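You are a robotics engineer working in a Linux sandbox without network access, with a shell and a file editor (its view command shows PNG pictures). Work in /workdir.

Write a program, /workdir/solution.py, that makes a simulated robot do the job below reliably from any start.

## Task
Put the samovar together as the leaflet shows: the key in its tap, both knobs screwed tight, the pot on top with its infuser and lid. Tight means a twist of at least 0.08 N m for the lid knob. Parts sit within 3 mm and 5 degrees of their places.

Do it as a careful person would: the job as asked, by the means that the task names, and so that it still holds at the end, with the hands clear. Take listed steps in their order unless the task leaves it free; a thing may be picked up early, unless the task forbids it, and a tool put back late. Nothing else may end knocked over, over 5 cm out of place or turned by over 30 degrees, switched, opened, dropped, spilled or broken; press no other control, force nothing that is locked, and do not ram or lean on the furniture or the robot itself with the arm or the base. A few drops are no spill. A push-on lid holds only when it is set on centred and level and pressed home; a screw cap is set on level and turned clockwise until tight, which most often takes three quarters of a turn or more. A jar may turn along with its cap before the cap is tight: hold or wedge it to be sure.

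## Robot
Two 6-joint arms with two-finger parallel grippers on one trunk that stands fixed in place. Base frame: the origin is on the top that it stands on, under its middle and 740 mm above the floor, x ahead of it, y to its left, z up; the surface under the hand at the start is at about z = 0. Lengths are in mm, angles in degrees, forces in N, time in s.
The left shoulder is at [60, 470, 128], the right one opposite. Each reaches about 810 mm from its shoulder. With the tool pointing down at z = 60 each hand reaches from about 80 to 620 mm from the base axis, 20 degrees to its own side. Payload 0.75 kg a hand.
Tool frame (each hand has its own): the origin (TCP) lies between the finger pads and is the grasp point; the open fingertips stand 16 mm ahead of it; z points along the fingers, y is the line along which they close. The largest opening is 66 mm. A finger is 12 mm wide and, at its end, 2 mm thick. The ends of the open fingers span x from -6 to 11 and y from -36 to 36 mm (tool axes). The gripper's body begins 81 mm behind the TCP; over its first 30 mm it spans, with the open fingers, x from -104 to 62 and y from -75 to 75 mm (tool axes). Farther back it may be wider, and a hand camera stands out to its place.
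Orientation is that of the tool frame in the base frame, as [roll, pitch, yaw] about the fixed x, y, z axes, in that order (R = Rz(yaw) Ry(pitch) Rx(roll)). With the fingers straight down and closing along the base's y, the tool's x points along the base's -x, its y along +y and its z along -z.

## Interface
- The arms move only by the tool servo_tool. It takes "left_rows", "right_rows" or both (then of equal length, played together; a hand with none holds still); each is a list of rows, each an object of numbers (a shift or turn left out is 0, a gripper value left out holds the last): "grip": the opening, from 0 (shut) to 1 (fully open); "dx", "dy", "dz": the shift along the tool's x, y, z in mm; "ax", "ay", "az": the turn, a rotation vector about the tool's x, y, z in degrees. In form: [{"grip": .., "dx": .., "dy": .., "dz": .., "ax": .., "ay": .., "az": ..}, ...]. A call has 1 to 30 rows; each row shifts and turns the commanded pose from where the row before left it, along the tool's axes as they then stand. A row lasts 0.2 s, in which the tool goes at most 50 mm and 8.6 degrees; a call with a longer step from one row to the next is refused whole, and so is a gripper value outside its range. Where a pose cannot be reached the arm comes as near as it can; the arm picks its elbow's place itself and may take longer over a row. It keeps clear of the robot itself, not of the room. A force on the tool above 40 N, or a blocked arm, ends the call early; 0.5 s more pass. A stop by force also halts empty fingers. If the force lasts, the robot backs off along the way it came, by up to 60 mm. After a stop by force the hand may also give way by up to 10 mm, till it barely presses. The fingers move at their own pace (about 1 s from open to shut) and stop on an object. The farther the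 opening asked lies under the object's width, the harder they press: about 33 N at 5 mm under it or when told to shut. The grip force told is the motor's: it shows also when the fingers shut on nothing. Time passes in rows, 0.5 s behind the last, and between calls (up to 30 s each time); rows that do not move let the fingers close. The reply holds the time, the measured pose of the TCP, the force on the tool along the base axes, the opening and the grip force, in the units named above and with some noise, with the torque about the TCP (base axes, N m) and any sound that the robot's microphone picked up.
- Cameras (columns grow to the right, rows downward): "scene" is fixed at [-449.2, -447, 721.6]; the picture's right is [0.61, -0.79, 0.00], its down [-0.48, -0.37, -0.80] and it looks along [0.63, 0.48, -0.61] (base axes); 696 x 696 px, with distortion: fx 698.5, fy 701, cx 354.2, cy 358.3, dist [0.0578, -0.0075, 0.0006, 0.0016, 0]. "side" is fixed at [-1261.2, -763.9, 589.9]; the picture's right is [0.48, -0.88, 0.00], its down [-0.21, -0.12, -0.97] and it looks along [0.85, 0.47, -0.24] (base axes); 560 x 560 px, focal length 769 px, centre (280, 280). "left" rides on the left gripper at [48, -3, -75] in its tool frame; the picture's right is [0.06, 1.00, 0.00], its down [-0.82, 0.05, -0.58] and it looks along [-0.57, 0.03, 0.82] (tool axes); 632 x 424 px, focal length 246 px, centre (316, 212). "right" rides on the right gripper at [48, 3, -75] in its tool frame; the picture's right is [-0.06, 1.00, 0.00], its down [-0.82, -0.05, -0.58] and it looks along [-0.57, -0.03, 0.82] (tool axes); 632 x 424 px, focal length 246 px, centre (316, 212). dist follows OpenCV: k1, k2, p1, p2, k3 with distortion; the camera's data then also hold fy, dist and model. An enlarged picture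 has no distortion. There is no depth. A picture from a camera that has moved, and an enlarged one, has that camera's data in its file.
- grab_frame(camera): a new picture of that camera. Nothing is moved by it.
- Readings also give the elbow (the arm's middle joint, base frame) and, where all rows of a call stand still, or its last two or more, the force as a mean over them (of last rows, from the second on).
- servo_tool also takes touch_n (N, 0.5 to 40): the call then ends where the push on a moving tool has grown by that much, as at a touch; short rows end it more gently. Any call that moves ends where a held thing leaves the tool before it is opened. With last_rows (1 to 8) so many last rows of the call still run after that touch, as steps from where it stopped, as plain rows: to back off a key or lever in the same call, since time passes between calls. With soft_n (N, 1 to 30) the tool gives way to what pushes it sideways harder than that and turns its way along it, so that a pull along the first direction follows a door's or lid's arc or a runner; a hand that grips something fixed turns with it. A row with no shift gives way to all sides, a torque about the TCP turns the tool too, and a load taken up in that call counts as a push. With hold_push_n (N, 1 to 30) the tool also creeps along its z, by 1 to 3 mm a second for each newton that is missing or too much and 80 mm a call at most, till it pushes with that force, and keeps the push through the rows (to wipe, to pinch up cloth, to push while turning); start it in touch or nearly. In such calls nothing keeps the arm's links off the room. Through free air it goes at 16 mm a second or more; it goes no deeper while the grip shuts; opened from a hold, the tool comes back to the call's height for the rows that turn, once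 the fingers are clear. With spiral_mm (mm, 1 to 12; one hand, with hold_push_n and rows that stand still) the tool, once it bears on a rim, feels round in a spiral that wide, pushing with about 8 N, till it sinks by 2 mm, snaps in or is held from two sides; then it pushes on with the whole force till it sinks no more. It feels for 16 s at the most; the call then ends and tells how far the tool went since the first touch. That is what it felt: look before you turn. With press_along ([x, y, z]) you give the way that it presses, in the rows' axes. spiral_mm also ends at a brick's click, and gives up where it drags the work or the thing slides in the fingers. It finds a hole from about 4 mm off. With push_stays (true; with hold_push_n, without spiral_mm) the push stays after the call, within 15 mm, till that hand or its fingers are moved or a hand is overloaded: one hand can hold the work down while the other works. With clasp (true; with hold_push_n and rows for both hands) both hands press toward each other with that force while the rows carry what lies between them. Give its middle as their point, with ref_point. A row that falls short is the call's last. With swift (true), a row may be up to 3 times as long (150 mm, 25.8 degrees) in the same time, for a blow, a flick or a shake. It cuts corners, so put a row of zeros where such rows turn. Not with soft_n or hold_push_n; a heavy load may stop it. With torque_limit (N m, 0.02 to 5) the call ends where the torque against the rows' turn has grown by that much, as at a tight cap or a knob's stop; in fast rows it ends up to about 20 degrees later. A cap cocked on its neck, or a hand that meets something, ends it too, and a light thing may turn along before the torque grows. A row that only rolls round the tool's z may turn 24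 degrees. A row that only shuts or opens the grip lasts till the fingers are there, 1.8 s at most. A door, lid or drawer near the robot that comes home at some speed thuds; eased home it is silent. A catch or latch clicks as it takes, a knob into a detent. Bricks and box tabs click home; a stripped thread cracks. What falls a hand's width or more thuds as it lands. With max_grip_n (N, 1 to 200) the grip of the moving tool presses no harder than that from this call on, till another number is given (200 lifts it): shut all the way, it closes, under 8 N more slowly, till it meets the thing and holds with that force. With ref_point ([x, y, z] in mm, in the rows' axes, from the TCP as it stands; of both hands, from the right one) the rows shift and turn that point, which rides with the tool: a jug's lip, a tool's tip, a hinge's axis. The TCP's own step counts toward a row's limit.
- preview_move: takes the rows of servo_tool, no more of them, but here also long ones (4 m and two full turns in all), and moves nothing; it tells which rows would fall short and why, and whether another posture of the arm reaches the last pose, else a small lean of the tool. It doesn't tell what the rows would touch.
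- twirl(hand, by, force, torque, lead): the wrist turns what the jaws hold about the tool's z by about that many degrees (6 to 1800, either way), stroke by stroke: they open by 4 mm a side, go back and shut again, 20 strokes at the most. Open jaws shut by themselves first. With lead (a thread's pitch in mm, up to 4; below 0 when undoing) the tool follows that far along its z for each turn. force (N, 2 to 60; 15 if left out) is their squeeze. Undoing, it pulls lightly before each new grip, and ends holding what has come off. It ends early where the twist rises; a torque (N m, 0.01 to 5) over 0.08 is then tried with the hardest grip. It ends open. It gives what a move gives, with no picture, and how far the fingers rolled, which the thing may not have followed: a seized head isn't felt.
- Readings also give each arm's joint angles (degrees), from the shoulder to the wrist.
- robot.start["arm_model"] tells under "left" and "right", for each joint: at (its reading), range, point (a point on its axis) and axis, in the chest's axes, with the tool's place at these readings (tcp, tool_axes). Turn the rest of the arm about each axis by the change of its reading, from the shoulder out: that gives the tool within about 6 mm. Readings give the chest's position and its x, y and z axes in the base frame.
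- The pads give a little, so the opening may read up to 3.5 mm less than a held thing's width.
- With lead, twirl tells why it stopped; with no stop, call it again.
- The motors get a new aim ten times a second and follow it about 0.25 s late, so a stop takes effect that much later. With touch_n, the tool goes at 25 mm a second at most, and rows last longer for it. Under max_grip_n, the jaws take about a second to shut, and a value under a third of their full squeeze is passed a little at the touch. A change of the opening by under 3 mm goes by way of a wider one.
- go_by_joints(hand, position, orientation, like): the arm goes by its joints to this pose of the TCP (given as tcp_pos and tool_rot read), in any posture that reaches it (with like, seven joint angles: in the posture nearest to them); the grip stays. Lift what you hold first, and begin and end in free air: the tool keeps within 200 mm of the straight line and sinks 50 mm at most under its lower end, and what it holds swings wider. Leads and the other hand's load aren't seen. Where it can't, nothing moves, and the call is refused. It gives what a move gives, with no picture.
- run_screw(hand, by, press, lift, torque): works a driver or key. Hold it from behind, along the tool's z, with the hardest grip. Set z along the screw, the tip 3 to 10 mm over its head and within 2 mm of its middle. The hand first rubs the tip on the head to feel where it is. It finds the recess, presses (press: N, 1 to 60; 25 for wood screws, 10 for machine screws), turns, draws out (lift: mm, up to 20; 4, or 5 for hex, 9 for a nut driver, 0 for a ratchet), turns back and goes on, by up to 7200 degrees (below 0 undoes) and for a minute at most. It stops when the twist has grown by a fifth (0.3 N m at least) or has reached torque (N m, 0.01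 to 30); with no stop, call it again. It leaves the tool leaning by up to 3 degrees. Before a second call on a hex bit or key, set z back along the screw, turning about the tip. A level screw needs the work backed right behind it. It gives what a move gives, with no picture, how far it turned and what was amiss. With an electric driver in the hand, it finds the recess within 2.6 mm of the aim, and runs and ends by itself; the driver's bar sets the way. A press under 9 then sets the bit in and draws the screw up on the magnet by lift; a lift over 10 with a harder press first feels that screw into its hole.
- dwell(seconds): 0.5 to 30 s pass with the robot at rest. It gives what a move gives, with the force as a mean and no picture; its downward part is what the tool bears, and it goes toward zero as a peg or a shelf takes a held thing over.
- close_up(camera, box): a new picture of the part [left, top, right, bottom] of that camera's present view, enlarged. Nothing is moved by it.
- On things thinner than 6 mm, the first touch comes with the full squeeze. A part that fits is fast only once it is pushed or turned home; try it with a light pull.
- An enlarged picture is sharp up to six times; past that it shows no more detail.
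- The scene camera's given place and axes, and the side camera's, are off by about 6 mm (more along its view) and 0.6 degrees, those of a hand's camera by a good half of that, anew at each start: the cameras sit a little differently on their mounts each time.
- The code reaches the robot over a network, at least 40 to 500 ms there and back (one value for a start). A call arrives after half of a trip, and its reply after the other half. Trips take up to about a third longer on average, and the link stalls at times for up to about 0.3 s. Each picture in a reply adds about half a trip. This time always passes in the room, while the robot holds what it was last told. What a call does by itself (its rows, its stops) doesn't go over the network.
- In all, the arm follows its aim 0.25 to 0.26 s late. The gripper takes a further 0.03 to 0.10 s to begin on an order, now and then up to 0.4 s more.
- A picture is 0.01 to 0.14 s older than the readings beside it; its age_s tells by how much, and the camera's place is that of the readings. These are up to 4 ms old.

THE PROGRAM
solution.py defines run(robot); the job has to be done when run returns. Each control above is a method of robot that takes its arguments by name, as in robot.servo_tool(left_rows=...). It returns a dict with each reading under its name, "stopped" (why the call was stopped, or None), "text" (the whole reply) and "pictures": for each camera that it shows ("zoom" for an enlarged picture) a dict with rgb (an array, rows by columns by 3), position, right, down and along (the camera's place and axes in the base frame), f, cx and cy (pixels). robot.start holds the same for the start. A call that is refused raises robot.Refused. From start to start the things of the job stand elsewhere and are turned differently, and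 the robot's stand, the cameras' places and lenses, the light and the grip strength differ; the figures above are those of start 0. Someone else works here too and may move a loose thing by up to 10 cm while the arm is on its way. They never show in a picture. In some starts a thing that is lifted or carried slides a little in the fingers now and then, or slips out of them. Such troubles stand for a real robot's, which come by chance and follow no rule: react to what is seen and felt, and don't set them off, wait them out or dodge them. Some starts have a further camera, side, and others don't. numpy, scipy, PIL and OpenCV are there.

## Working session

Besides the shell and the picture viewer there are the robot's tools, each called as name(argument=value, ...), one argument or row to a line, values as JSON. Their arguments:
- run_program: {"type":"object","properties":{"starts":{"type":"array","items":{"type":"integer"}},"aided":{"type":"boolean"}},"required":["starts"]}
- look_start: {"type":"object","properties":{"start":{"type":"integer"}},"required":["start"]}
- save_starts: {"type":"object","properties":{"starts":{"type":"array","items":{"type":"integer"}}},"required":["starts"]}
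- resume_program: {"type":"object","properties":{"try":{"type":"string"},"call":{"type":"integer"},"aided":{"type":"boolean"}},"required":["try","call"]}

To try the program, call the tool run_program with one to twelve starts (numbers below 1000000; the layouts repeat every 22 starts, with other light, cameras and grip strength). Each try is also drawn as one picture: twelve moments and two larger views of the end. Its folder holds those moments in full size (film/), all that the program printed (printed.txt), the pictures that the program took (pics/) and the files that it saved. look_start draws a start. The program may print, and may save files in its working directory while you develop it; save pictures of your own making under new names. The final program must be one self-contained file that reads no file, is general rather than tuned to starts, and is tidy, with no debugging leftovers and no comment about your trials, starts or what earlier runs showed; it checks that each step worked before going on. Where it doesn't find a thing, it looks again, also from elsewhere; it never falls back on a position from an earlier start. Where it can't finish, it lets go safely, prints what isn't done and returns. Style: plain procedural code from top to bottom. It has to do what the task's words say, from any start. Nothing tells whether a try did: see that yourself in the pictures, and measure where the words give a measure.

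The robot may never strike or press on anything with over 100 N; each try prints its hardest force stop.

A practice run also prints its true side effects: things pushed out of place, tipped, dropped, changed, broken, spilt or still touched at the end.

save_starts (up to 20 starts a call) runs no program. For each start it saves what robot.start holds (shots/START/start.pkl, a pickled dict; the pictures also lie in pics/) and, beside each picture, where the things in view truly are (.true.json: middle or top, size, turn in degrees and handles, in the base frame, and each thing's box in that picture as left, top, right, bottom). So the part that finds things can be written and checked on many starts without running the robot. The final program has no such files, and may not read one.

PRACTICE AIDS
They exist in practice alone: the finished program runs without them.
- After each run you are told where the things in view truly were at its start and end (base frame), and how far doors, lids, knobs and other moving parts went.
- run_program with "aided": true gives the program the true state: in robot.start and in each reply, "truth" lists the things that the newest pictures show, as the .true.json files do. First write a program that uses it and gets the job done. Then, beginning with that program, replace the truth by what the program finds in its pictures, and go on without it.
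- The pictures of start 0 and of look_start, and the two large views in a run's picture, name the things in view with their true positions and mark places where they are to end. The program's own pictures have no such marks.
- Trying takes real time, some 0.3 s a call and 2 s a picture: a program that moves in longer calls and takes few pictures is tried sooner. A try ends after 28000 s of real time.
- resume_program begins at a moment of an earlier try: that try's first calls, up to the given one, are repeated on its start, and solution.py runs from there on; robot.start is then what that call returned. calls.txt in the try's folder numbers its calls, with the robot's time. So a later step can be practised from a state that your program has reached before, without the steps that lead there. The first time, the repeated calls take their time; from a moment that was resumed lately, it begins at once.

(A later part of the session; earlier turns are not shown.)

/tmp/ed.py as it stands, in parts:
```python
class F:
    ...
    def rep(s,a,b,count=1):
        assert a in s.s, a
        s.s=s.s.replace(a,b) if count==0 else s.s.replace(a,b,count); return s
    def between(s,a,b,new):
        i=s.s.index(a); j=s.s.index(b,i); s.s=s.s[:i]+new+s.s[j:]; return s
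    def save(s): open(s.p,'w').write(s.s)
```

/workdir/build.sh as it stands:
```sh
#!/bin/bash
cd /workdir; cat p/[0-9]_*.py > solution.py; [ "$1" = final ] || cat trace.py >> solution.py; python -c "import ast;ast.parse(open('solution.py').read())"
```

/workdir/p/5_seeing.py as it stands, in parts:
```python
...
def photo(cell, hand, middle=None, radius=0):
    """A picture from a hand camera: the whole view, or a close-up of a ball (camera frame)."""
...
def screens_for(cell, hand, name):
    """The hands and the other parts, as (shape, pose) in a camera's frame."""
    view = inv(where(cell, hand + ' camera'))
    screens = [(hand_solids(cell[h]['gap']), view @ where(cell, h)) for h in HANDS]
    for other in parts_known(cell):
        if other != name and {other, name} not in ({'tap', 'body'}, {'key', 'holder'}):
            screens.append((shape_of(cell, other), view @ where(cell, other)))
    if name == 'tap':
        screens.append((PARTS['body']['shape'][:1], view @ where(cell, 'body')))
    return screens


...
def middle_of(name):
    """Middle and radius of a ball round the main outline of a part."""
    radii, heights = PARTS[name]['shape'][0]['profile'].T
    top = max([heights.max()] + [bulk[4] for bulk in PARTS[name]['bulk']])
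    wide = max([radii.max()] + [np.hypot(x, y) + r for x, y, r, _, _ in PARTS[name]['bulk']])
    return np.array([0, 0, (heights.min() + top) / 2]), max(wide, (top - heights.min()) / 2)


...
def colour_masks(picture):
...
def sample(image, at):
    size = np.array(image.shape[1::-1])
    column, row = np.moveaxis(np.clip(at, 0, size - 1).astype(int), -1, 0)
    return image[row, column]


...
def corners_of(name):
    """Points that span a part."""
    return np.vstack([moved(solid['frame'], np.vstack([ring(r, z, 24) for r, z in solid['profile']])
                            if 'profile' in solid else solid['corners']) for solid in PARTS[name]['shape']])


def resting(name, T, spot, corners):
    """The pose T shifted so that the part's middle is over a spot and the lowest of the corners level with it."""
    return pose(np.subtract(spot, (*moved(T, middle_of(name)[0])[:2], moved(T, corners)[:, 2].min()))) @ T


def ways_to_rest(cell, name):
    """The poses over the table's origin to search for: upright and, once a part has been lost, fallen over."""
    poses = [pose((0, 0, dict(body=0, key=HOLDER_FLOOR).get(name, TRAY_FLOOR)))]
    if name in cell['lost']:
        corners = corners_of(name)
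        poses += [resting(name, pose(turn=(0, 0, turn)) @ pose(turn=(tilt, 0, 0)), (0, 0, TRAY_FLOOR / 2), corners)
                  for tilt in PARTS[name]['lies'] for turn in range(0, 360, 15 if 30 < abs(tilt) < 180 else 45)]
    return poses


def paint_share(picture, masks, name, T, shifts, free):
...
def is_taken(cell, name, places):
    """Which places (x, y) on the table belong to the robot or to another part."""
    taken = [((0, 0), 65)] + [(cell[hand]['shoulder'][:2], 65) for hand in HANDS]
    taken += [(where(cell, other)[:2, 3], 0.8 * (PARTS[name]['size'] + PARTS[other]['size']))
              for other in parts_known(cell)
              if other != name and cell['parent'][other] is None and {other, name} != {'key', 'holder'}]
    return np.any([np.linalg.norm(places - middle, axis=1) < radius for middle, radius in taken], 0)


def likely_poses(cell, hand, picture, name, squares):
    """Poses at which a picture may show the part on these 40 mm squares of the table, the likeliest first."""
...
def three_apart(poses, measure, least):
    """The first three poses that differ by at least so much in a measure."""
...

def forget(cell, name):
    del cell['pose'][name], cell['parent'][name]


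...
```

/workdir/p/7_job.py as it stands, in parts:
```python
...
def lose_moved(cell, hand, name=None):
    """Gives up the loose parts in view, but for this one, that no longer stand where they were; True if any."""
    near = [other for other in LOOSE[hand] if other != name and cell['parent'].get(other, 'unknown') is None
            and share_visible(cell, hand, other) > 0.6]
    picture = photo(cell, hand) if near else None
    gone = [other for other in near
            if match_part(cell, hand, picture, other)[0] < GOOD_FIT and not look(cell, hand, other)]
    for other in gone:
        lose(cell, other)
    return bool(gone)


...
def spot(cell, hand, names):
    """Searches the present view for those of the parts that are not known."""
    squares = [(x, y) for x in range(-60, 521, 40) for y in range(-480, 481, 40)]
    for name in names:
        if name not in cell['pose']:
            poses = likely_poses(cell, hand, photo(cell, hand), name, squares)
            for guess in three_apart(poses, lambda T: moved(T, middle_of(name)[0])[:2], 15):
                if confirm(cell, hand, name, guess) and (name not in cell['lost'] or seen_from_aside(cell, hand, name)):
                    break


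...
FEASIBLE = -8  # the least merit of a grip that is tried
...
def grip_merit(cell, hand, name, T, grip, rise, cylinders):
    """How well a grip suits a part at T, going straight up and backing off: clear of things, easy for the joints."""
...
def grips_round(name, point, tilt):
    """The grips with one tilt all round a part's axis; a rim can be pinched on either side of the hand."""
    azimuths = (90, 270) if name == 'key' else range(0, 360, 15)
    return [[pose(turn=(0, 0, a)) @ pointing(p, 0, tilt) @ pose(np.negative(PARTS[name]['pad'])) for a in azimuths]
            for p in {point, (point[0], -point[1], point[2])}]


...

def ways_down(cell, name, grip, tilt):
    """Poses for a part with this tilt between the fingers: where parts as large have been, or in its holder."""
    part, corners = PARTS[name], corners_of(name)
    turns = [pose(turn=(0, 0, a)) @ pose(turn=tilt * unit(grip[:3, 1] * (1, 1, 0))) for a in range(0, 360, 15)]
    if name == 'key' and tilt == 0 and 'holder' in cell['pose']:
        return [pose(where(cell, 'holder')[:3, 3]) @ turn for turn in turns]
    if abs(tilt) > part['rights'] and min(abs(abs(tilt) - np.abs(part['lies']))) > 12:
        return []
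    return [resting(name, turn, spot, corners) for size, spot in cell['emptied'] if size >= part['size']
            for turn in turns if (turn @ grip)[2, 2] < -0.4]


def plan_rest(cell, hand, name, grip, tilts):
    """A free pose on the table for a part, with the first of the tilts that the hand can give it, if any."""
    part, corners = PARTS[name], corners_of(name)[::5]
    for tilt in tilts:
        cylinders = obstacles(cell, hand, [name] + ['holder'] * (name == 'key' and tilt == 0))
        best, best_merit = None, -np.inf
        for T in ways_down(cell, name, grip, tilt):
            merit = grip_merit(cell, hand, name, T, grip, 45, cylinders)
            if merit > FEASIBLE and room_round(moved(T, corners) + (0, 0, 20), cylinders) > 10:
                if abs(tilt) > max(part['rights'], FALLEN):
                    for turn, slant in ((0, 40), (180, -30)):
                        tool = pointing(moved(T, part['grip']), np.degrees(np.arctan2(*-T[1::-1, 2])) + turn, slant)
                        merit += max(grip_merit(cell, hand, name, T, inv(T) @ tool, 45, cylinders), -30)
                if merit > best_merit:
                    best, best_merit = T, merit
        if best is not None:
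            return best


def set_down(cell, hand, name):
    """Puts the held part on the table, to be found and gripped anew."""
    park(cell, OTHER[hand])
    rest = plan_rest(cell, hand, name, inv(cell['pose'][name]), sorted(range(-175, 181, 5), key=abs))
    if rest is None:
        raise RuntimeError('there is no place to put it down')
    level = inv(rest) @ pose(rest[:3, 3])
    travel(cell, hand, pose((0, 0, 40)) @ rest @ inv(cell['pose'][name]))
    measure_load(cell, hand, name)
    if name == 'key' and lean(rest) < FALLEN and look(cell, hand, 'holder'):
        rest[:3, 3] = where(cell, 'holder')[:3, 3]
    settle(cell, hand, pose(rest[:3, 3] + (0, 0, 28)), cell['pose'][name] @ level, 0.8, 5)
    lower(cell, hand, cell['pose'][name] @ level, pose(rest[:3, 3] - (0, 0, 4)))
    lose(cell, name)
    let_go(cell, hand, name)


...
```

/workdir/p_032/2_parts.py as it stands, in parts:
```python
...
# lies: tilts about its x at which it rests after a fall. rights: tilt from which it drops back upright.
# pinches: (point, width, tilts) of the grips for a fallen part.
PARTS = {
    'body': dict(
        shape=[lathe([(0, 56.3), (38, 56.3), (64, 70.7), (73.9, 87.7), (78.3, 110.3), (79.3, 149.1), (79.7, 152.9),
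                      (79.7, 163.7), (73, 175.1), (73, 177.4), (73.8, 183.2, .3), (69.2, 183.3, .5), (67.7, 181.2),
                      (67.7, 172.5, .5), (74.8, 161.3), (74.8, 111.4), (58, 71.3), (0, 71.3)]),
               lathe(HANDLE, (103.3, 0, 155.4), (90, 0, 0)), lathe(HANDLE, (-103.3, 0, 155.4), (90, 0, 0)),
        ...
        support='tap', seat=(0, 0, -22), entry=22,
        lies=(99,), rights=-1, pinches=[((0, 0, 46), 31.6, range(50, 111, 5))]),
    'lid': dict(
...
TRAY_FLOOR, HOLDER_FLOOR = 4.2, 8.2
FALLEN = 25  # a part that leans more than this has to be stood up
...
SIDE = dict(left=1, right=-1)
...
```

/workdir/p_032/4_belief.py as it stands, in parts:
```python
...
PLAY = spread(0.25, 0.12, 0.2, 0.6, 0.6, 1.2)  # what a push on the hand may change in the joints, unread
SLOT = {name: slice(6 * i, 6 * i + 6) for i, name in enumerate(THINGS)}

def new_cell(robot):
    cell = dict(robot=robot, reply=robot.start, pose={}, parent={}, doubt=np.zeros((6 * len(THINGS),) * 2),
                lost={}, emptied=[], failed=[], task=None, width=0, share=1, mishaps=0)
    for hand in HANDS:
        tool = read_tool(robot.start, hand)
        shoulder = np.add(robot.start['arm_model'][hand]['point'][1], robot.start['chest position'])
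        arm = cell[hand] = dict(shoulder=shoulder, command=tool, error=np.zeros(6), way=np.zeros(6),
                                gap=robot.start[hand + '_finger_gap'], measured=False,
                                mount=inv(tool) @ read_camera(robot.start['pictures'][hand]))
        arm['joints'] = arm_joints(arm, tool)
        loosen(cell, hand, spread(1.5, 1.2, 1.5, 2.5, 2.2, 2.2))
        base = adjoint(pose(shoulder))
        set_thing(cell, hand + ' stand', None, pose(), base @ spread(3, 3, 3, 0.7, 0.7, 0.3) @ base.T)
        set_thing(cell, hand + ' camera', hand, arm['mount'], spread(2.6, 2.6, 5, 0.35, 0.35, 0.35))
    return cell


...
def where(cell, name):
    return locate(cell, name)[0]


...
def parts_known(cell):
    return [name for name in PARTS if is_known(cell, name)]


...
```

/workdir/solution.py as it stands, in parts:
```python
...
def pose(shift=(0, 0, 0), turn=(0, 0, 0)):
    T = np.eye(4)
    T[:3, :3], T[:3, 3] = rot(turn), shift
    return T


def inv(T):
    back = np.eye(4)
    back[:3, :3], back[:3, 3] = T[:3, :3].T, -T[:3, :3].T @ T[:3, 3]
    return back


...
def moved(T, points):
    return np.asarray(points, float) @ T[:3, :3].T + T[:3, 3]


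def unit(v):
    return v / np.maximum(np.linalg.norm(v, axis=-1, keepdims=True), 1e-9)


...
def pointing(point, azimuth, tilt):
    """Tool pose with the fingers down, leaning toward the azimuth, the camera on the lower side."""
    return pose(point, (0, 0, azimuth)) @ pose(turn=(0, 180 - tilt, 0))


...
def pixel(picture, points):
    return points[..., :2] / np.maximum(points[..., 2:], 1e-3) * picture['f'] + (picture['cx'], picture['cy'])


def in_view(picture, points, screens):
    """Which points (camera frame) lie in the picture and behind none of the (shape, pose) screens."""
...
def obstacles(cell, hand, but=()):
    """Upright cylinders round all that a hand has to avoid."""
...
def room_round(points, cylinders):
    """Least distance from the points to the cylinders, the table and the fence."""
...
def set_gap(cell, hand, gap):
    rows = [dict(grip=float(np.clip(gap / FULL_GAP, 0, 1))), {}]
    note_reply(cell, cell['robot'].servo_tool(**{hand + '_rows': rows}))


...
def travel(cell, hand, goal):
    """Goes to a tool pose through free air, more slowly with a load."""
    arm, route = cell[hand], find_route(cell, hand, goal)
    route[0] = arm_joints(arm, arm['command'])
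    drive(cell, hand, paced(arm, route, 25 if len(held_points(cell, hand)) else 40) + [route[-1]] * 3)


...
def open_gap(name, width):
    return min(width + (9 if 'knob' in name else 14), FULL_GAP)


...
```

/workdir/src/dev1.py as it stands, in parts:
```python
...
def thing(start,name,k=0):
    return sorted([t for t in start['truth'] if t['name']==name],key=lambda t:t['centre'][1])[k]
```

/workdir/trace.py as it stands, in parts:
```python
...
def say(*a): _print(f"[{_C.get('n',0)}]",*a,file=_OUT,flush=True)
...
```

View /workdir/v/a.png

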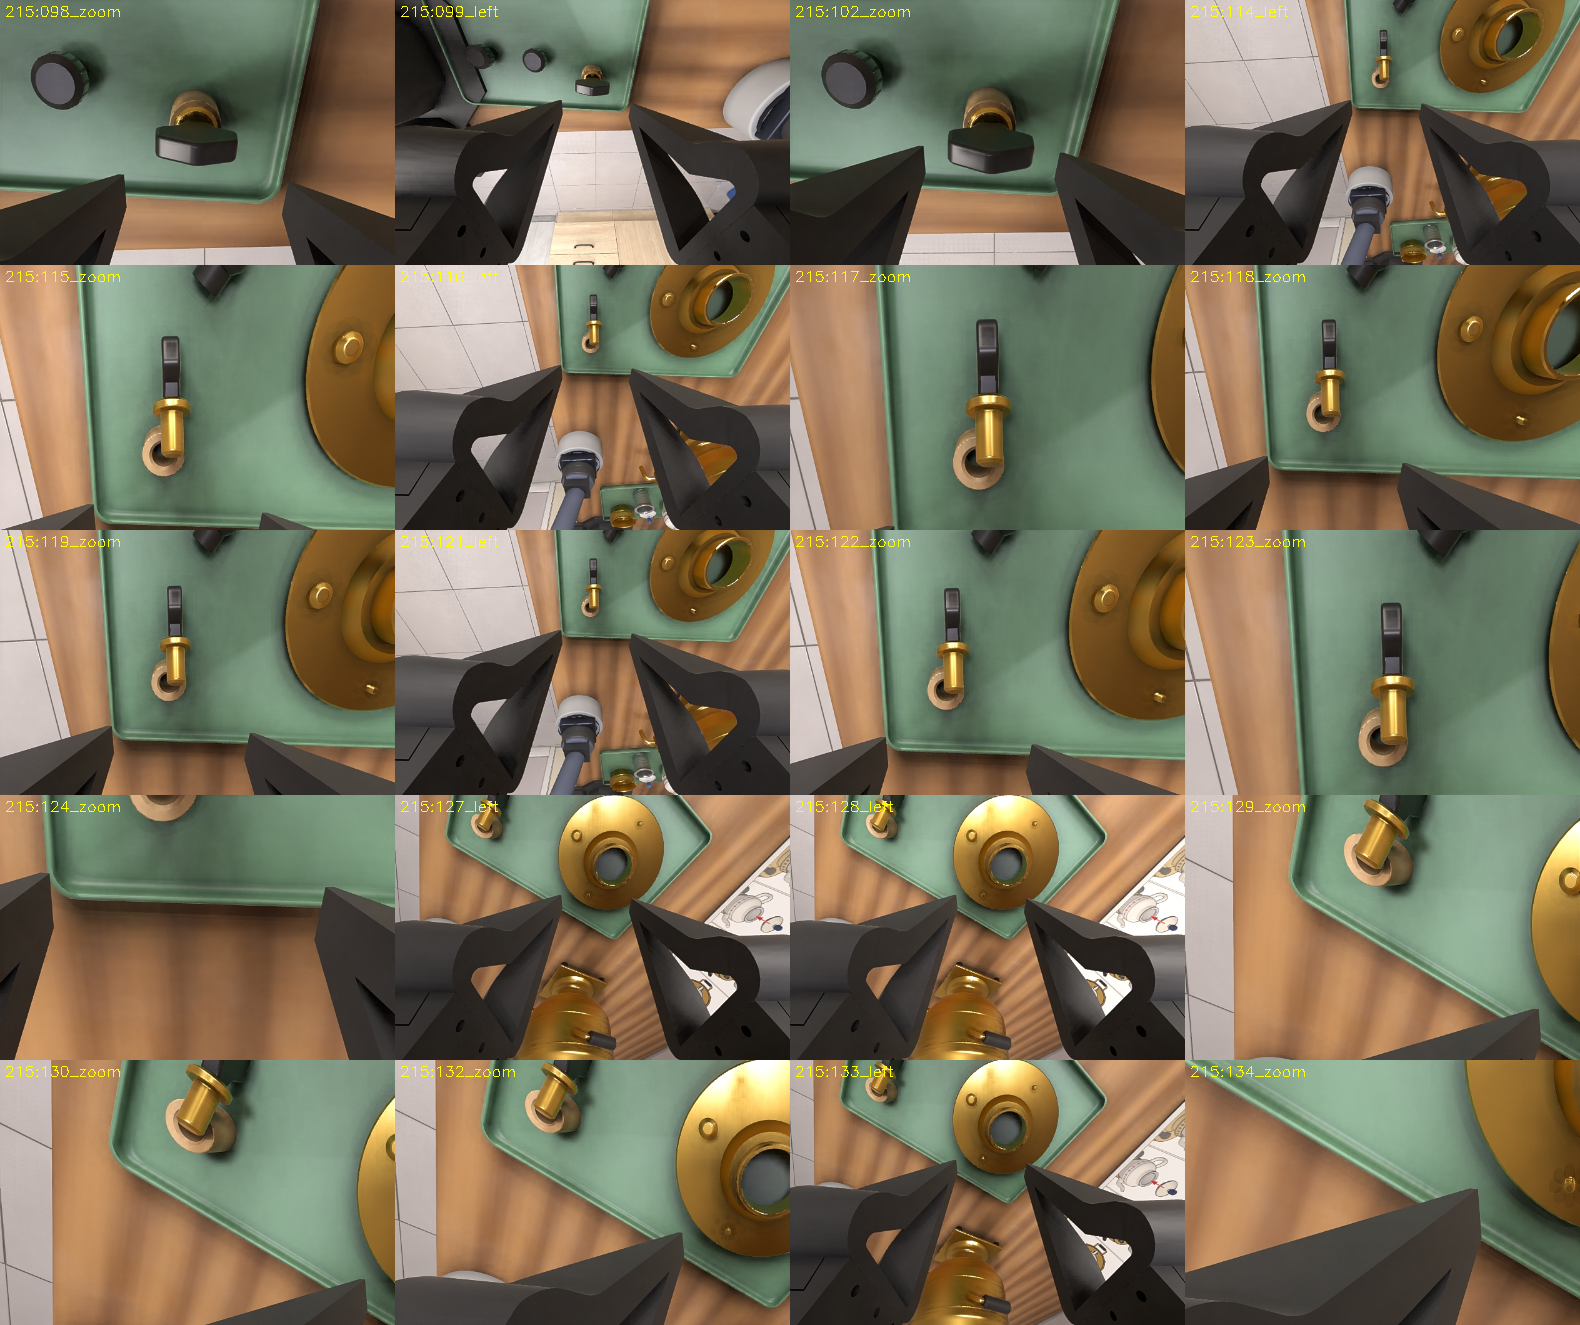

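```bash
cd /workdir; cp -r p p_033; cp solution.py solution_033.py; cat > e1.py <<'EOF'
from ed import *
f=F('p/2_parts.py')
f.rep('''        lies=(99,), rights=-1, pinches=[((0, 0, 46), 31.6, range(50, 111, 5))]),''',
'''        lies=(99,), propped=[(60, 0), (80, 0), (118, 0), (75, 90), (108, 90)], rights=-1,
        pinches=[((0, 0, 46), 31.6, range(50, 111, 5)), ((0, 0, 23.5), 19.8, range(80, 121, 10))]),''')
f.rep('''# pinches: (point, width, tilts) of the grips for a fallen part.
''','''# propped: (tilt, roll) in which it may lean on another thing. pinches: (point, width, tilts) of grips when fallen.
''').save()

f=F('p/4_belief.py')
f.rep('''lost={}, emptied=[], failed=[], task=None, width=0, share=1, mishaps=0)''','''lost={}, emptied=[], failed=[], bare=np.zeros(len(FLOOR), bool), task=None, width=0, share=1, mishaps=0)''')
f.rep('''SLOT = {name''','''FLOOR = np.array([(x, y, 0) for x in range(20, 381, 10) for y in range(-250, 251, 10)], float)  # between the arms
SLOT = {name''').save()

f=F('p/5_seeing.py')
f.rep('''        corners = corners_of(name)
        poses += [resting(name, pose(turn=(0, 0, turn)) @ pose(turn=(tilt, 0, 0)), (0, 0, TRAY_FLOOR / 2), corners)
                  for tilt in PARTS[name]['lies'] for turn in range(0, 360, 15 if 30 < abs(tilt) < 180 else 45)]
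''','''        corners = corners_of(name)
        for tilt, roll in [(tilt, 0) for tilt in PARTS[name]['lies']] + PARTS[name].get('propped', []):
            fallen = pose(turn=(tilt, 0, 0)) @ pose(turn=(0, 0, roll))
            poses += [resting(name, pose(turn=(0, 0, turn)) @ fallen, (0, 0, TRAY_FLOOR / 2), corners)
                      for turn in range(0, 360, 15 if 30 < abs(tilt) < 180 else 45)]
''')
f.rep('''    taken += [(where(cell, other)[:2, 3], 0.8 * (PARTS[name]['size'] + PARTS[other]['size']))
              for other in parts_known(cell)
              if other != name and cell['parent'][other] is None and {other, name} != {'key', 'holder'}]
''','''    for other in parts_known(cell):
        if other != name and cell['parent'][other] is None and {other, name} != {'key', 'holder'}:
            apart = PARTS[other]['size'] + PARTS[name]['size'] * ('propped' not in PARTS[name])
            taken.append((moved(where(cell, other), middle_of(other)[0])[:2], 0.8 * apart))
''')
f.rep('''def forget(cell, name):''','''def note_bare(cell, hand, picture):
    """Marks the points of the table that a picture shows to be bare, or under a tray."""
    points = moved(inv(where(cell, hand + ' camera')), FLOOR)
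    seen = in_view(picture, points, screens_for(cell, hand, None)) & (np.linalg.norm(points, axis=1) < 520)
    cell['bare'][seen] = ~sample(colour_masks(picture)['green'], pixel(picture, points[seen]))


def forget(cell, name):''').save()

f=F('p/7_job.py')
f.rep('''    azimuths = (90, 270) if name == 'key' else range(0, 360, 15)''','''    azimuths = (90, 270) if name == 'key' and point == PARTS[name]['grip'] else range(0, 360, 15)''')
f.rep('''def ways_down(cell, name, grip, tilt):
    """Poses for a part with this tilt between the fingers: where parts as large have been, or in its holder."""
''','''def free_spots(cell, hand, name):
    """Where a part may be put down: where parts as large have been, and on the widest bare places by the hand."""
    cylinders, covered, wide = obstacles(cell, hand, [name]), FLOOR[~cell['bare']], []
    for x, y, _ in FLOOR[cell['bare']]:
        if 70 < x < 330 and 0 < y * SIDE[hand] < 200:
            clear = min(room_round(np.array([(x, y, 70), (x, y, 155)]), cylinders),
                        np.linalg.norm(covered - (x, y, 0), axis=1).min(initial=1e3))
            wide += [(-clear, x, y)] * (clear > middle_of(name)[1] + 12)
    spots = [spot for size, spot in cell['emptied'] if size >= PARTS[name]['size']]
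    return spots + three_apart([np.array((x, y, 0)) for _, x, y in sorted(wide)], np.asarray, 90)


def ways_down(cell, name, grip, tilt, spots):
    """Poses for a part with this tilt between the fingers: on these spots, or in its holder."""
''')
f.rep('''    return [resting(name, turn, spot, corners) for size, spot in cell['emptied'] if size >= part['size']
            for turn in turns if (turn @ grip)[2, 2] < -0.4]
''','''    return [resting(name, turn, spot, corners) for spot in spots for turn in turns if (turn @ grip)[2, 2] < -0.4]
''')
f.between('''def plan_rest(cell, hand, name, grip, tilts):''','''def set_down(cell, hand, name):''','''def plan_rest(cell, hand, name, grip, tilts):
    """A free pose on the table for a part, with the first of the tilts that lets it stand or be gripped better."""
    part, corners, spots = PARTS[name], corners_of(name)[::5], free_spots(cell, hand, name)
    best, best_merit = None, -np.inf
    for tilt in tilts:
        cylinders = obstacles(cell, hand, [name] + ['holder'] * (name == 'key' and tilt == 0))
        stands = abs(tilt) <= max(part['rights'], FALLEN)
        for T in ways_down(cell, name, grip, tilt, spots):
            merit = grip_merit(cell, hand, name, T, grip, 45, cylinders)
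            if merit > FEASIBLE and room_round(moved(T, corners) + (0, 0, 20), cylinders) > 10:
                middle = moved(T, middle_of(name)[0])[:2]
                merit -= 10 * abs(sum(np.hypot(*(middle - spot[:2])) < 15 for _, spot in cell['emptied']) - 1)
                for turn, slant in () if stands else ((0, 40), (180, -30)):
                    tool = pointing(moved(T, part['grip']), np.degrees(np.arctan2(*-T[1::-1, 2])) + turn, slant)
                    merit += max(grip_merit(cell, hand, name, T, inv(T) @ tool, 45, cylinders), -30)
                if merit > best_merit:
                    best, best_merit = T, merit
        if best is not None and (stands or best_merit > -5):
            break
    return best


''')
f.rep('''            poses = likely_poses(cell, hand, photo(cell, hand), name, squares)
''','''            picture = photo(cell, hand)
            note_bare(cell, hand, picture)
            poses = likely_poses(cell, hand, picture, name, squares)
''').save()
EOF
cat ed.py; PYTHONPATH=. python e1.py; grep -n "def set_down" p/7_job.py; ./build.sh; awk 'length>120' p/*.py; cat runs/033_start215/pics/116_left.json | cut -c1-600; echo; cat trace.py | head -70
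```

```text
class F:
    def __init__(s,p): s.p=p; s.s=open(p).read()
    def rep(s,a,b,count=1):
        assert a in s.s, a
        s.s=s.s.replace(a,b) if count==0 else s.s.replace(a,b,count); return s
    def between(s,a,b,new):
        i=s.s.index(a); j=s.s.index(b,i); s.s=s.s[:i]+new+s.s[j:]; return s
    def save(s): open(s.p,'w').write(s.s)
424:def set_down(cell, hand, name):
{"position": [39.8, 284.9, 241.7], "right": [0.9991, -0.0407, -0.003], "down": [-0.033, -0.8492, 0.527], "along": [-0.024, -0.5265, -0.8498], "f": 245.7, "cx": 316.0, "cy": 212.0, "age_s": 0.039}



# ---- development tracing
import pickle as _pk, traceback as _tb
np.set_printoptions(precision=1,suppress=True,linewidth=200)
_LOG=[]; _C={}; _OUT=open('trace.txt','w')
_print=print
def say(*a): _print(f"[{_C.get('n',0)}]",*a,file=_OUT,flush=True)
def _wrap(name,after=None,before=None):
    f=globals()[name]
    def g(*a,**k):
        if before: before(*a,**k)
        r=f(*a,**k)
        if after: after(r,*a,**k)
        return r
    globals()[name]=g
def _photo(r,cell,hand,*a): _C['pic']=_C.get('pic',-1)+1; r['id']=_C['pic']
def _match(r,cell,hand,picture,name,search=None):
    sh,(sl,ex,tw,left)=r; T=relative(cell,hand+' camera',name)[0]
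    sig=float(np.sqrt(tw@np.linalg.inv(ex)@tw)); W=where(cell,name)[:3,:3]
    say(f"  see {hand} {name} #{len(_LOG)} share {sh:.2f} sig {sig:.1f} d",W@tw[:3],W@tw[3:],'search' if search is not None else '')
    view=inv(where(cell,hand+' camera'))
    _LOG.append(dict(hand=hand,name=name,pid=picture['id'],pic=dict(picture,rgb=cv2.imencode('.jpg',picture['rgb'],[1,97,cv2.IMWRITE_JPEG_SAMPLING_FACTOR,cv2.IMWRITE_JPEG_SAMPLING_FACTOR_444])[1]),T=T,fit=twisted(T,tw),expected=ex,share=sh,search=search,parent=dict(cell['parent']),truth=dict(_C.get('truth',{})),call=_C.get('n',0),
        poses={n:view@where(cell,n) for n in parts_known(cell)+list(HANDS)},view=view,gaps={h:cell[h]['gap'] for h in HANDS},joints=cell[hand]['joints'].copy(),way=cell[hand]['way'].copy()))
_wrap('photo',_photo); _wrap('match_part',_match)
_wrap('look',lambda r,c,h,n,*a: r is None and say('  unseen',h,n))
_wrap('look_at_fingers',lambda r,c,h: say('fingers',h,r,between(c[h]['mount'],c['pose'][h+' camera'])))
_wrap('confirm',lambda r,c,h,n,p: say('confirm',h,n,r,p[:3,3],round(lean(p)),(where(c,n)[:3,3],round(heading(where(c,n)),1),'lean',round(lean(where(c,n)),1),_tr(n)) if r else ''))
def _tr(n): return [(t['centre'],t['tilt']) for k,t in _C.get('truth',{}).items() if n.split()[-1] in k and (n!='lid' or k=='samovar lid')]
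def _plan(r,c,h,n): say('plan',h,n,None) if r is None else say('plan',h,n,'tilt',round(np.degrees(np.arctan2(-r[2,0],-r[2,2]))),'tool',round(180-lean(where(c,n)@r)),'joints',joints_for(c,h,where(c,n)@r))
_wrap('plan_grip',_plan); _wrap('plan_pinch',_plan)
_wrap('plan_rest',lambda r,c,h,n,g,t: len(t)>1 and r is not None and say('REST',h,n,r[:3,3],'lean',round(lean(r)),'joints',joints_for(c,h,r@g)))
_wrap('plan_turn',lambda r,c,h,n,g: r is not None and say('turn',h,n,round(heading(r)),'joints',joints_for(c,h,seat_of(c,n)@r@g)))
_wrap('travel',lambda r,c,h,g: say('travel',h,g[:3,3],'miss',between(where(c,h),g)))
_wrap('settle',lambda r,c,h,g,p,*a: say('settle',_C['n']-_C['n0'],'miss',between(where(c,h)@p,g)),lambda *a:_C.update(n0=_C['n']))
_wrap('set_gap',lambda r,c,h,g: say('gap',h,round(g,1),c[h]['gap'],c['reply'][h+'_gripper_force']))
def _steer(r,c,h,m,p):
    if _C.get('seat') is not None: say('   low',between(_C['seat'],where(c,h)@p),c['reply'][h+'_mean force'])
_wrap('steer',_steer)
_wrap('lower',lambda r,*a:(_C.update(seat=None),say('lowered',round(r,1))),lambda c,h,n,s,*a,**k:_C.update(seat=s))
_cs=is_seated
def is_seated(c,h,n,rise):
    try: return _cs(c,h,n,rise)
    finally:
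        if n in c['pose']: say('SEAT',n,between(seat_of(c,n),where(c,n))[[0,1,2,5]],'lean',round(lean(where(c,n)),1),'lidyaw',round(heading(c['pose']['lid']),1),'TRUTH',' '.join(f"{k.split()[-1][:5]}:{t['centre'][0]:.0f},{t['centre'][1]:.0f},{t['foot_top_z'][0]:.0f}/{t['yaw']:.0f}/{t['tilt']}" for k,t in _C.get('truth',{}).items() if t['centre'][2]>90 and 'leaflet' not in k))
_wrap('new_cell',lambda r,rb:_C.update(cell=r))
_DR=[]
def _tk(c):
    T=_C.get('truth',{}); k=[t for n,t in T.items() if 'knob' in n and t['centre'][2]>150]; h=where(c,c['task'][0])[:3,3]
    k=min(k,key=lambda t:np.linalg.norm(t['centre']-h)) if k else dict(yaw=0)
    return f"lid {T['samovar lid']['yaw']-T['brass samovar']['yaw']:.0f} knob {(k['yaw']-T['samovar lid']['yaw'])%360:.0f}" if 'samovar lid' in T else ''
def _drive(r,c,h,ps,**k):
    a=c[h]; rp=c['reply']; _DR.append(dict(call=_C['n'],hand=h,n=len(ps),cmd=arm_joints(a,a['command']),q=a['joints'].copy(),way=a['way'].copy(),err=a['error'].copy(),f=rp.get(h+'_mean force',rp[h+'_ft_force']),tq=rp[h+'_wrist_torque'],t=rp.get('t')))
    if _C.get('rolling'): say('ROLL' if k else 'roll','STOP' if r else '',round(a['joints'][5],1),round(twist_felt(c,h),3),'fz',round(_DR[-1]['f'][2]),_tk(c))
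_wrap('drive',_drive)
_wrap('roll_on',lambda r,*a:_C.update(rolling=0),lambda *a:_C.update(rolling=1))
_wrap('let_go',lambda r,c,h,n:_C.update(rolling=0))
_wrap('is_on_stud',lambda r,c,h,n: say('STUD',r,between(seat_of(c,n),where(c,n))[:3],round(lean(where(c,n)),1)))
_wrap('measure_over_seat',lambda r,c,h,n: say('surprise',round(r,1)))
def _line(tag,c):
    B=inv(where(c,'body')); T=_C.get('truth',{}); b=T.get('brass samovar'); out=[]
    for n,k in (('lid','samovar lid'),('crown','samovar crown'),('pot','flowered samovar pot'),('infuser','tea infuser'),('pot lid','china pot lid')):
        if rides_on(c,n,'body'):
            X=B@where(c,n); s=f"{n} {X[0,3]:.1f},{X[1,3]:.1f}"+(f"/{heading(X):.1f}" if PARTS[n]['symmetry'] else '')
            if b and k in T:
                d=moved(inv(pose((*b['centre'][:2],0),(0,0,b['yaw']))@pose((0,36.3,0))),T[k]['centre'])-(n=='pot',0,0)
                s+=f" ({d[0]:.1f},{d[1]:.1f}"+(f"/{T[k]['yaw']-b['yaw']:.0f}" if PARTS[n]['symmetry'] else '')+')'
            out.append(s)
    say(tag,' | '.join(out))
_wrap('look_over',lambda r,c,m,h: _line(f'LINE {m} {r}',c))
```

```bash
cd /workdir; cat > drop_key.py <<'EOF'


# ---- development only: lets the key fall on its holder
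STEPS=STEPS[:1]
_DROP={}
_bh,_at=bring_home,attempt
def bring_home(cell,hand,name,turn):
    if not _DROP:
        st=cell['robot'].start; _DROP.update(rng=np.random.default_rng(int(abs(st['left_tcp_pos'][0]*10+st['right_tcp_pos'][1]*1000))+_SEED),left=_N)
    if _DROP['left']:
        _DROP['left']-=1; rng=_DROP['rng']; G=inv(cell['pose'][name]); H=where(cell,'holder')[:3,3]; cyl=obstacles(cell,hand,[name])
        off=np.r_[unit(rng.normal(size=2))*rng.uniform(4,12),rng.uniform(30,50)]; lean_=pose(turn=np.r_[rng.normal(size=2)*6,0])
        Ts=[pose(H+off)@lean_@pose(turn=(0,0,a)) for a in range(0,360,15)]
        T=max(Ts,key=lambda T:grip_merit(cell,hand,name,T,G,20,cyl)+rng.uniform(0,4))
        travel(cell,hand,T@G)
        set_gap(cell,hand,open_gap(name,cell['width'])); say('DROP',name,where(cell,name)[:3,3])
        raise RuntimeError('DROPPED')
    _bh(cell,hand,name,turn)
def attempt(cell,step,name,tries):
    ok=_at(cell,step,name,tries+2*(tries>3)); say('STEP',name,ok)
    return ok
_fp=find_part
def find_part(cell,name):
    try: _fp(cell,name)
    except RuntimeError:
        _DROP['nf']=_DROP.get('nf',0)+1
        if _DROP['nf']>=1: STEPS.clear(); globals()['survey']=lambda *a:None
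        raise
_SEED,_N=1,3
EOF
./build.sh; (MD=/tmp/m2 ONLY=1 timeout 500 python mock.py 17 "side:key:99:40" 2>&1 | tail -4 | cut -c1-200) & (MD=/tmp/m1 ONLY=1 timeout 500 python mock.py 3 "side:crown:90:40" 2>&1 | tail -4 | cut -c1-200); wait; grep -h "REST\|plan\|TROUBLE" /tmp/m1/trace.txt /tmp/m2/trace.txt | cut -c1-160; cat drop_key.py >> solution.py; sed -n 70,100p trace.py | cut -c1-220; cat tr.sh
```

```text
key: can't multiply sequence by non-int of type 'numpy.bool'
key: can't multiply sequence by non-int of type 'numpy.bool'
Not done: key
calls 31 pics 38 sim 82 cpu 11 ['pot', 'pot lid', 'crown', 'infuser', 'left knob', 'right knob', 'lid', 'key'] []
crown: the held thing left the tool
The samovar is put together.
calls 65 pics 54 sim 147 cpu 18 ['pot', 'pot lid', 'infuser'] []
[46] plan right crown tilt 20 tool 20 joints [  70.4    6.9  124.2   18.6   61.9 -135.3]
[60] TROUBLE crown: the held thing left the tool []
[70] plan right crown tilt 50 tool 40 joints [ 33.   -0.6 140.9  49.2  57.4  48.9]
[119] TROUBLE The samovar is put together. []
[119] TROUBLE calls 65 pics 54 sim 147 cpu 18 ['pot', 'pot lid', 'infuser'] [] []
[46] plan left key tilt 0 tool 0 joints [-96.6  -1.7 126.5  -0.   55.3  88.4]
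[60] TROUBLE key: the held thing left the tool []
  File "solution.py", line 1375, in plan_pinch
  File "solution.py", line 1585, in plan_rest
[68] TROUBLE key: can't multiply sequence by non-int of type 'numpy.bool' []
  File "solution.py", line 1375, in plan_pinch
  File "solution.py", line 1585, in plan_rest
[68] TROUBLE key: can't multiply sequence by non-int of type 'numpy.bool' []
  File "solution.py", line 1375, in plan_pinch
  File "solution.py", line 1585, in plan_rest
[68] TROUBLE key: can't multiply sequence by non-int of type 'numpy.bool' []
  File "solution.py", line 1375, in plan_pinch
  File "solution.py", line 1585, in plan_rest
[68] TROUBLE key: can't multiply sequence by non-int of type 'numpy.bool' []
  File "solution.py", line 1375, in plan_pinch
  File "solution.py", line 1585, in plan_rest
[68] TROUBLE key: can't multiply sequence by non-int of type 'numpy.bool' []
  File "solution.py", line 1375, in plan_pinch
  File "solution.py", line 1585, in plan_rest
[68] TROUBLE key: can't multiply sequence by non-int of type 'numpy.bool' []
  File "solution.py", line 1375, in plan_pinch
  File "solution.py", line 1585, in plan_rest
[68] TROUBLE key: can't multiply sequence by non-int of type 'numpy.bool' []
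[69] TROUBLE Not done: key []
[69] TROUBLE calls 31 pics 38 sim 82 cpu 11 ['pot', 'pot lid', 'crown', 'infuser', 'left knob', 'right knob', 'lid', 'key'] [] []
_wrap('look_over',lambda r,c,m,h: _line(f'LINE {m} {r}',c))
_wrap('out_of_line',lambda r,c,m: _C.get('nudging') and _line('  nudge',c))
_wrap('nudge',lambda r,*a:_C.update(nudging=0),lambda *a:_C.update(nudging=1))
def print(*a,**k):
    _print(*a,**k)
    import sys
    if sys.exc_info()[0] not in (None,RuntimeError): say('Error',_tb.format_exc())
    if not k and 'cell' in _C: say('TROUBLE',*a,[(n,t['centre'],t['tilt']) for n,t in _C.get('truth',{}).items() if a and (str(a[0]).split(':')[0].split() or ['?'])[-1] in n])
_run=run
class _Spy:
    def __init__(s,r): s.r=r; s.start=r.start; s.Refused=r.Refused
    def __getattr__(s,k):
        def f(**a):
            _C['n']=_C.get('n',0)+1; r=getattr(s.r,k)(**a)
            T=_C.setdefault('truth',{}); new=r.get('truth') or []
            if any(t['name']=='lid knob' for t in new): [T.pop(n) for n in list(T) if 'knob' in n]
            for i,t in enumerate(new): T[t['name']+(str(i) if t['name']=='lid knob' else '')]=t
            odd=[l for l in r['text'].split('\n') if not l.startswith(('t:','left_','right_','chest ','left joints allow','right joints allow')) and 'f, cx and cy' not in l and l.strip()]
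            if (r['stopped'] or odd) and k!='grab_frame': say('!!',k,r['stopped'],odd)
            if k=='twirl': say('twirl',a,r[a['hand']+'_tcp_pos'],r[a['hand']+'_tool_rot'],r[a['hand']+'_finger_gap'])
            return r
        return f
def run(robot):
    try: _run(_Spy(robot))
    except Exception: say(_tb.format_exc()); print(_tb.format_exc()[-300:])
    c=_C['cell']; say('END',{n:(where(c,n)[:3,3].round(1).tolist(),round(heading(where(c,n)),1)) for n in parts_known(c)},[c[h]['error'] for h in HANDS])
    _pk.dump(_LOG,open('log.pkl','wb')); _pk.dump(_DR,open('drive.pkl','wb'))
#!/bin/bash
# brief trace: tr.sh RUN START [regex] [width]
grep -E "SEAT|TROUBLE|lowered|!!|Error|${3:-XXXX}" runs/$1_start$2/trace.txt | grep -v "the torque grew" | cut -c1-${4:-200} | head -60
```

```bash
cd /workdir; cat > e1.py <<'EOF'
from ed import *
F('p/7_job.py').rep('''            wide += [(-clear, x, y)] * (clear > middle_of(name)[1] + 12)
''','''            if clear > middle_of(name)[1] + 12:
                wide.append((-clear, x, y))
''').save()
EOF
PYTHONPATH=. python e1.py; ./build.sh; (MD=/tmp/m2 ONLY=1 timeout 500 python mock.py 17 "side:key:99:40" 2>&1 | tail -4 | cut -c1-200) & (MD=/tmp/m1 ONLY=1 timeout 500 python mock.py 3 "side:key:99:270:70:250" 2>&1 | tail -4 | cut -c1-200); wait; grep -h "REST\|plan\|TROUBLE" /tmp/m1/trace.txt /tmp/m2/trace.txt | cut -c1-160; cat drop_key.py >> solution.py
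```

```text
key: the held thing left the tool
The samovar is put together.
calls 129 pics 69 sim 252 cpu 18 ['pot', 'pot lid', 'crown', 'infuser', 'left knob', 'right knob', 'lid'] []
key: the held thing left the tool
The samovar is put together.
calls 96 pics 60 sim 195 cpu 19 ['pot', 'pot lid', 'crown', 'infuser', 'left knob', 'right knob', 'lid'] []
[47] plan left key tilt 0 tool 0 joints [ -92.7    1.   123.7   -0.    55.3 -100.7]
[61] TROUBLE key: the held thing left the tool []
[73] plan left key tilt -110 tool 11 joints [-75.1   3.4 132.3 -14.3  48.1 -65.1]
[86] REST left key [125.5 194.7  12. ] lean 95 joints [-69.9  12.5 123.3 -21.7  43.7 -84.2]
[113] plan left key tilt 70 tool 29 joints [-100.6   26.9  106.3   23.3   68.3   36.5]
[125] REST left key [ 45.  218.    8.2] lean 0 joints [-118.1   41.5   97.7   31.   105.2 -159. ]
[158] plan left key tilt 0 tool 0 joints [ -92.8    0.8  123.9    0.    55.3 -122.8]
[198] TROUBLE The samovar is put together. []
[198] TROUBLE calls 129 pics 69 sim 252 cpu 18 ['pot', 'pot lid', 'crown', 'infuser', 'left knob', 'right knob', 'lid'] [] []
[46] plan left key tilt 0 tool 0 joints [-96.6  -1.7 126.5  -0.   55.3  88.4]
[60] TROUBLE key: the held thing left the tool []
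[68] plan left key tilt 80 tool 19 joints [-79.7  23.8 107.4 -10.2  65.8 -24.1]
[80] REST left key [ 36.  234.    8.2] lean 0 joints [-121.1   46.7   97.7   30.7  111.2 -162.4]
[112] plan left key tilt 0 tool 0 joints [-96.4  -1.4 126.1  -0.   55.3  53.6]
[156] TROUBLE The samovar is put together. []
[156] TROUBLE calls 96 pics 60 sim 195 cpu 19 ['pot', 'pot lid', 'crown', 'infuser', 'left knob', 'right knob', 'lid'] [] []
```

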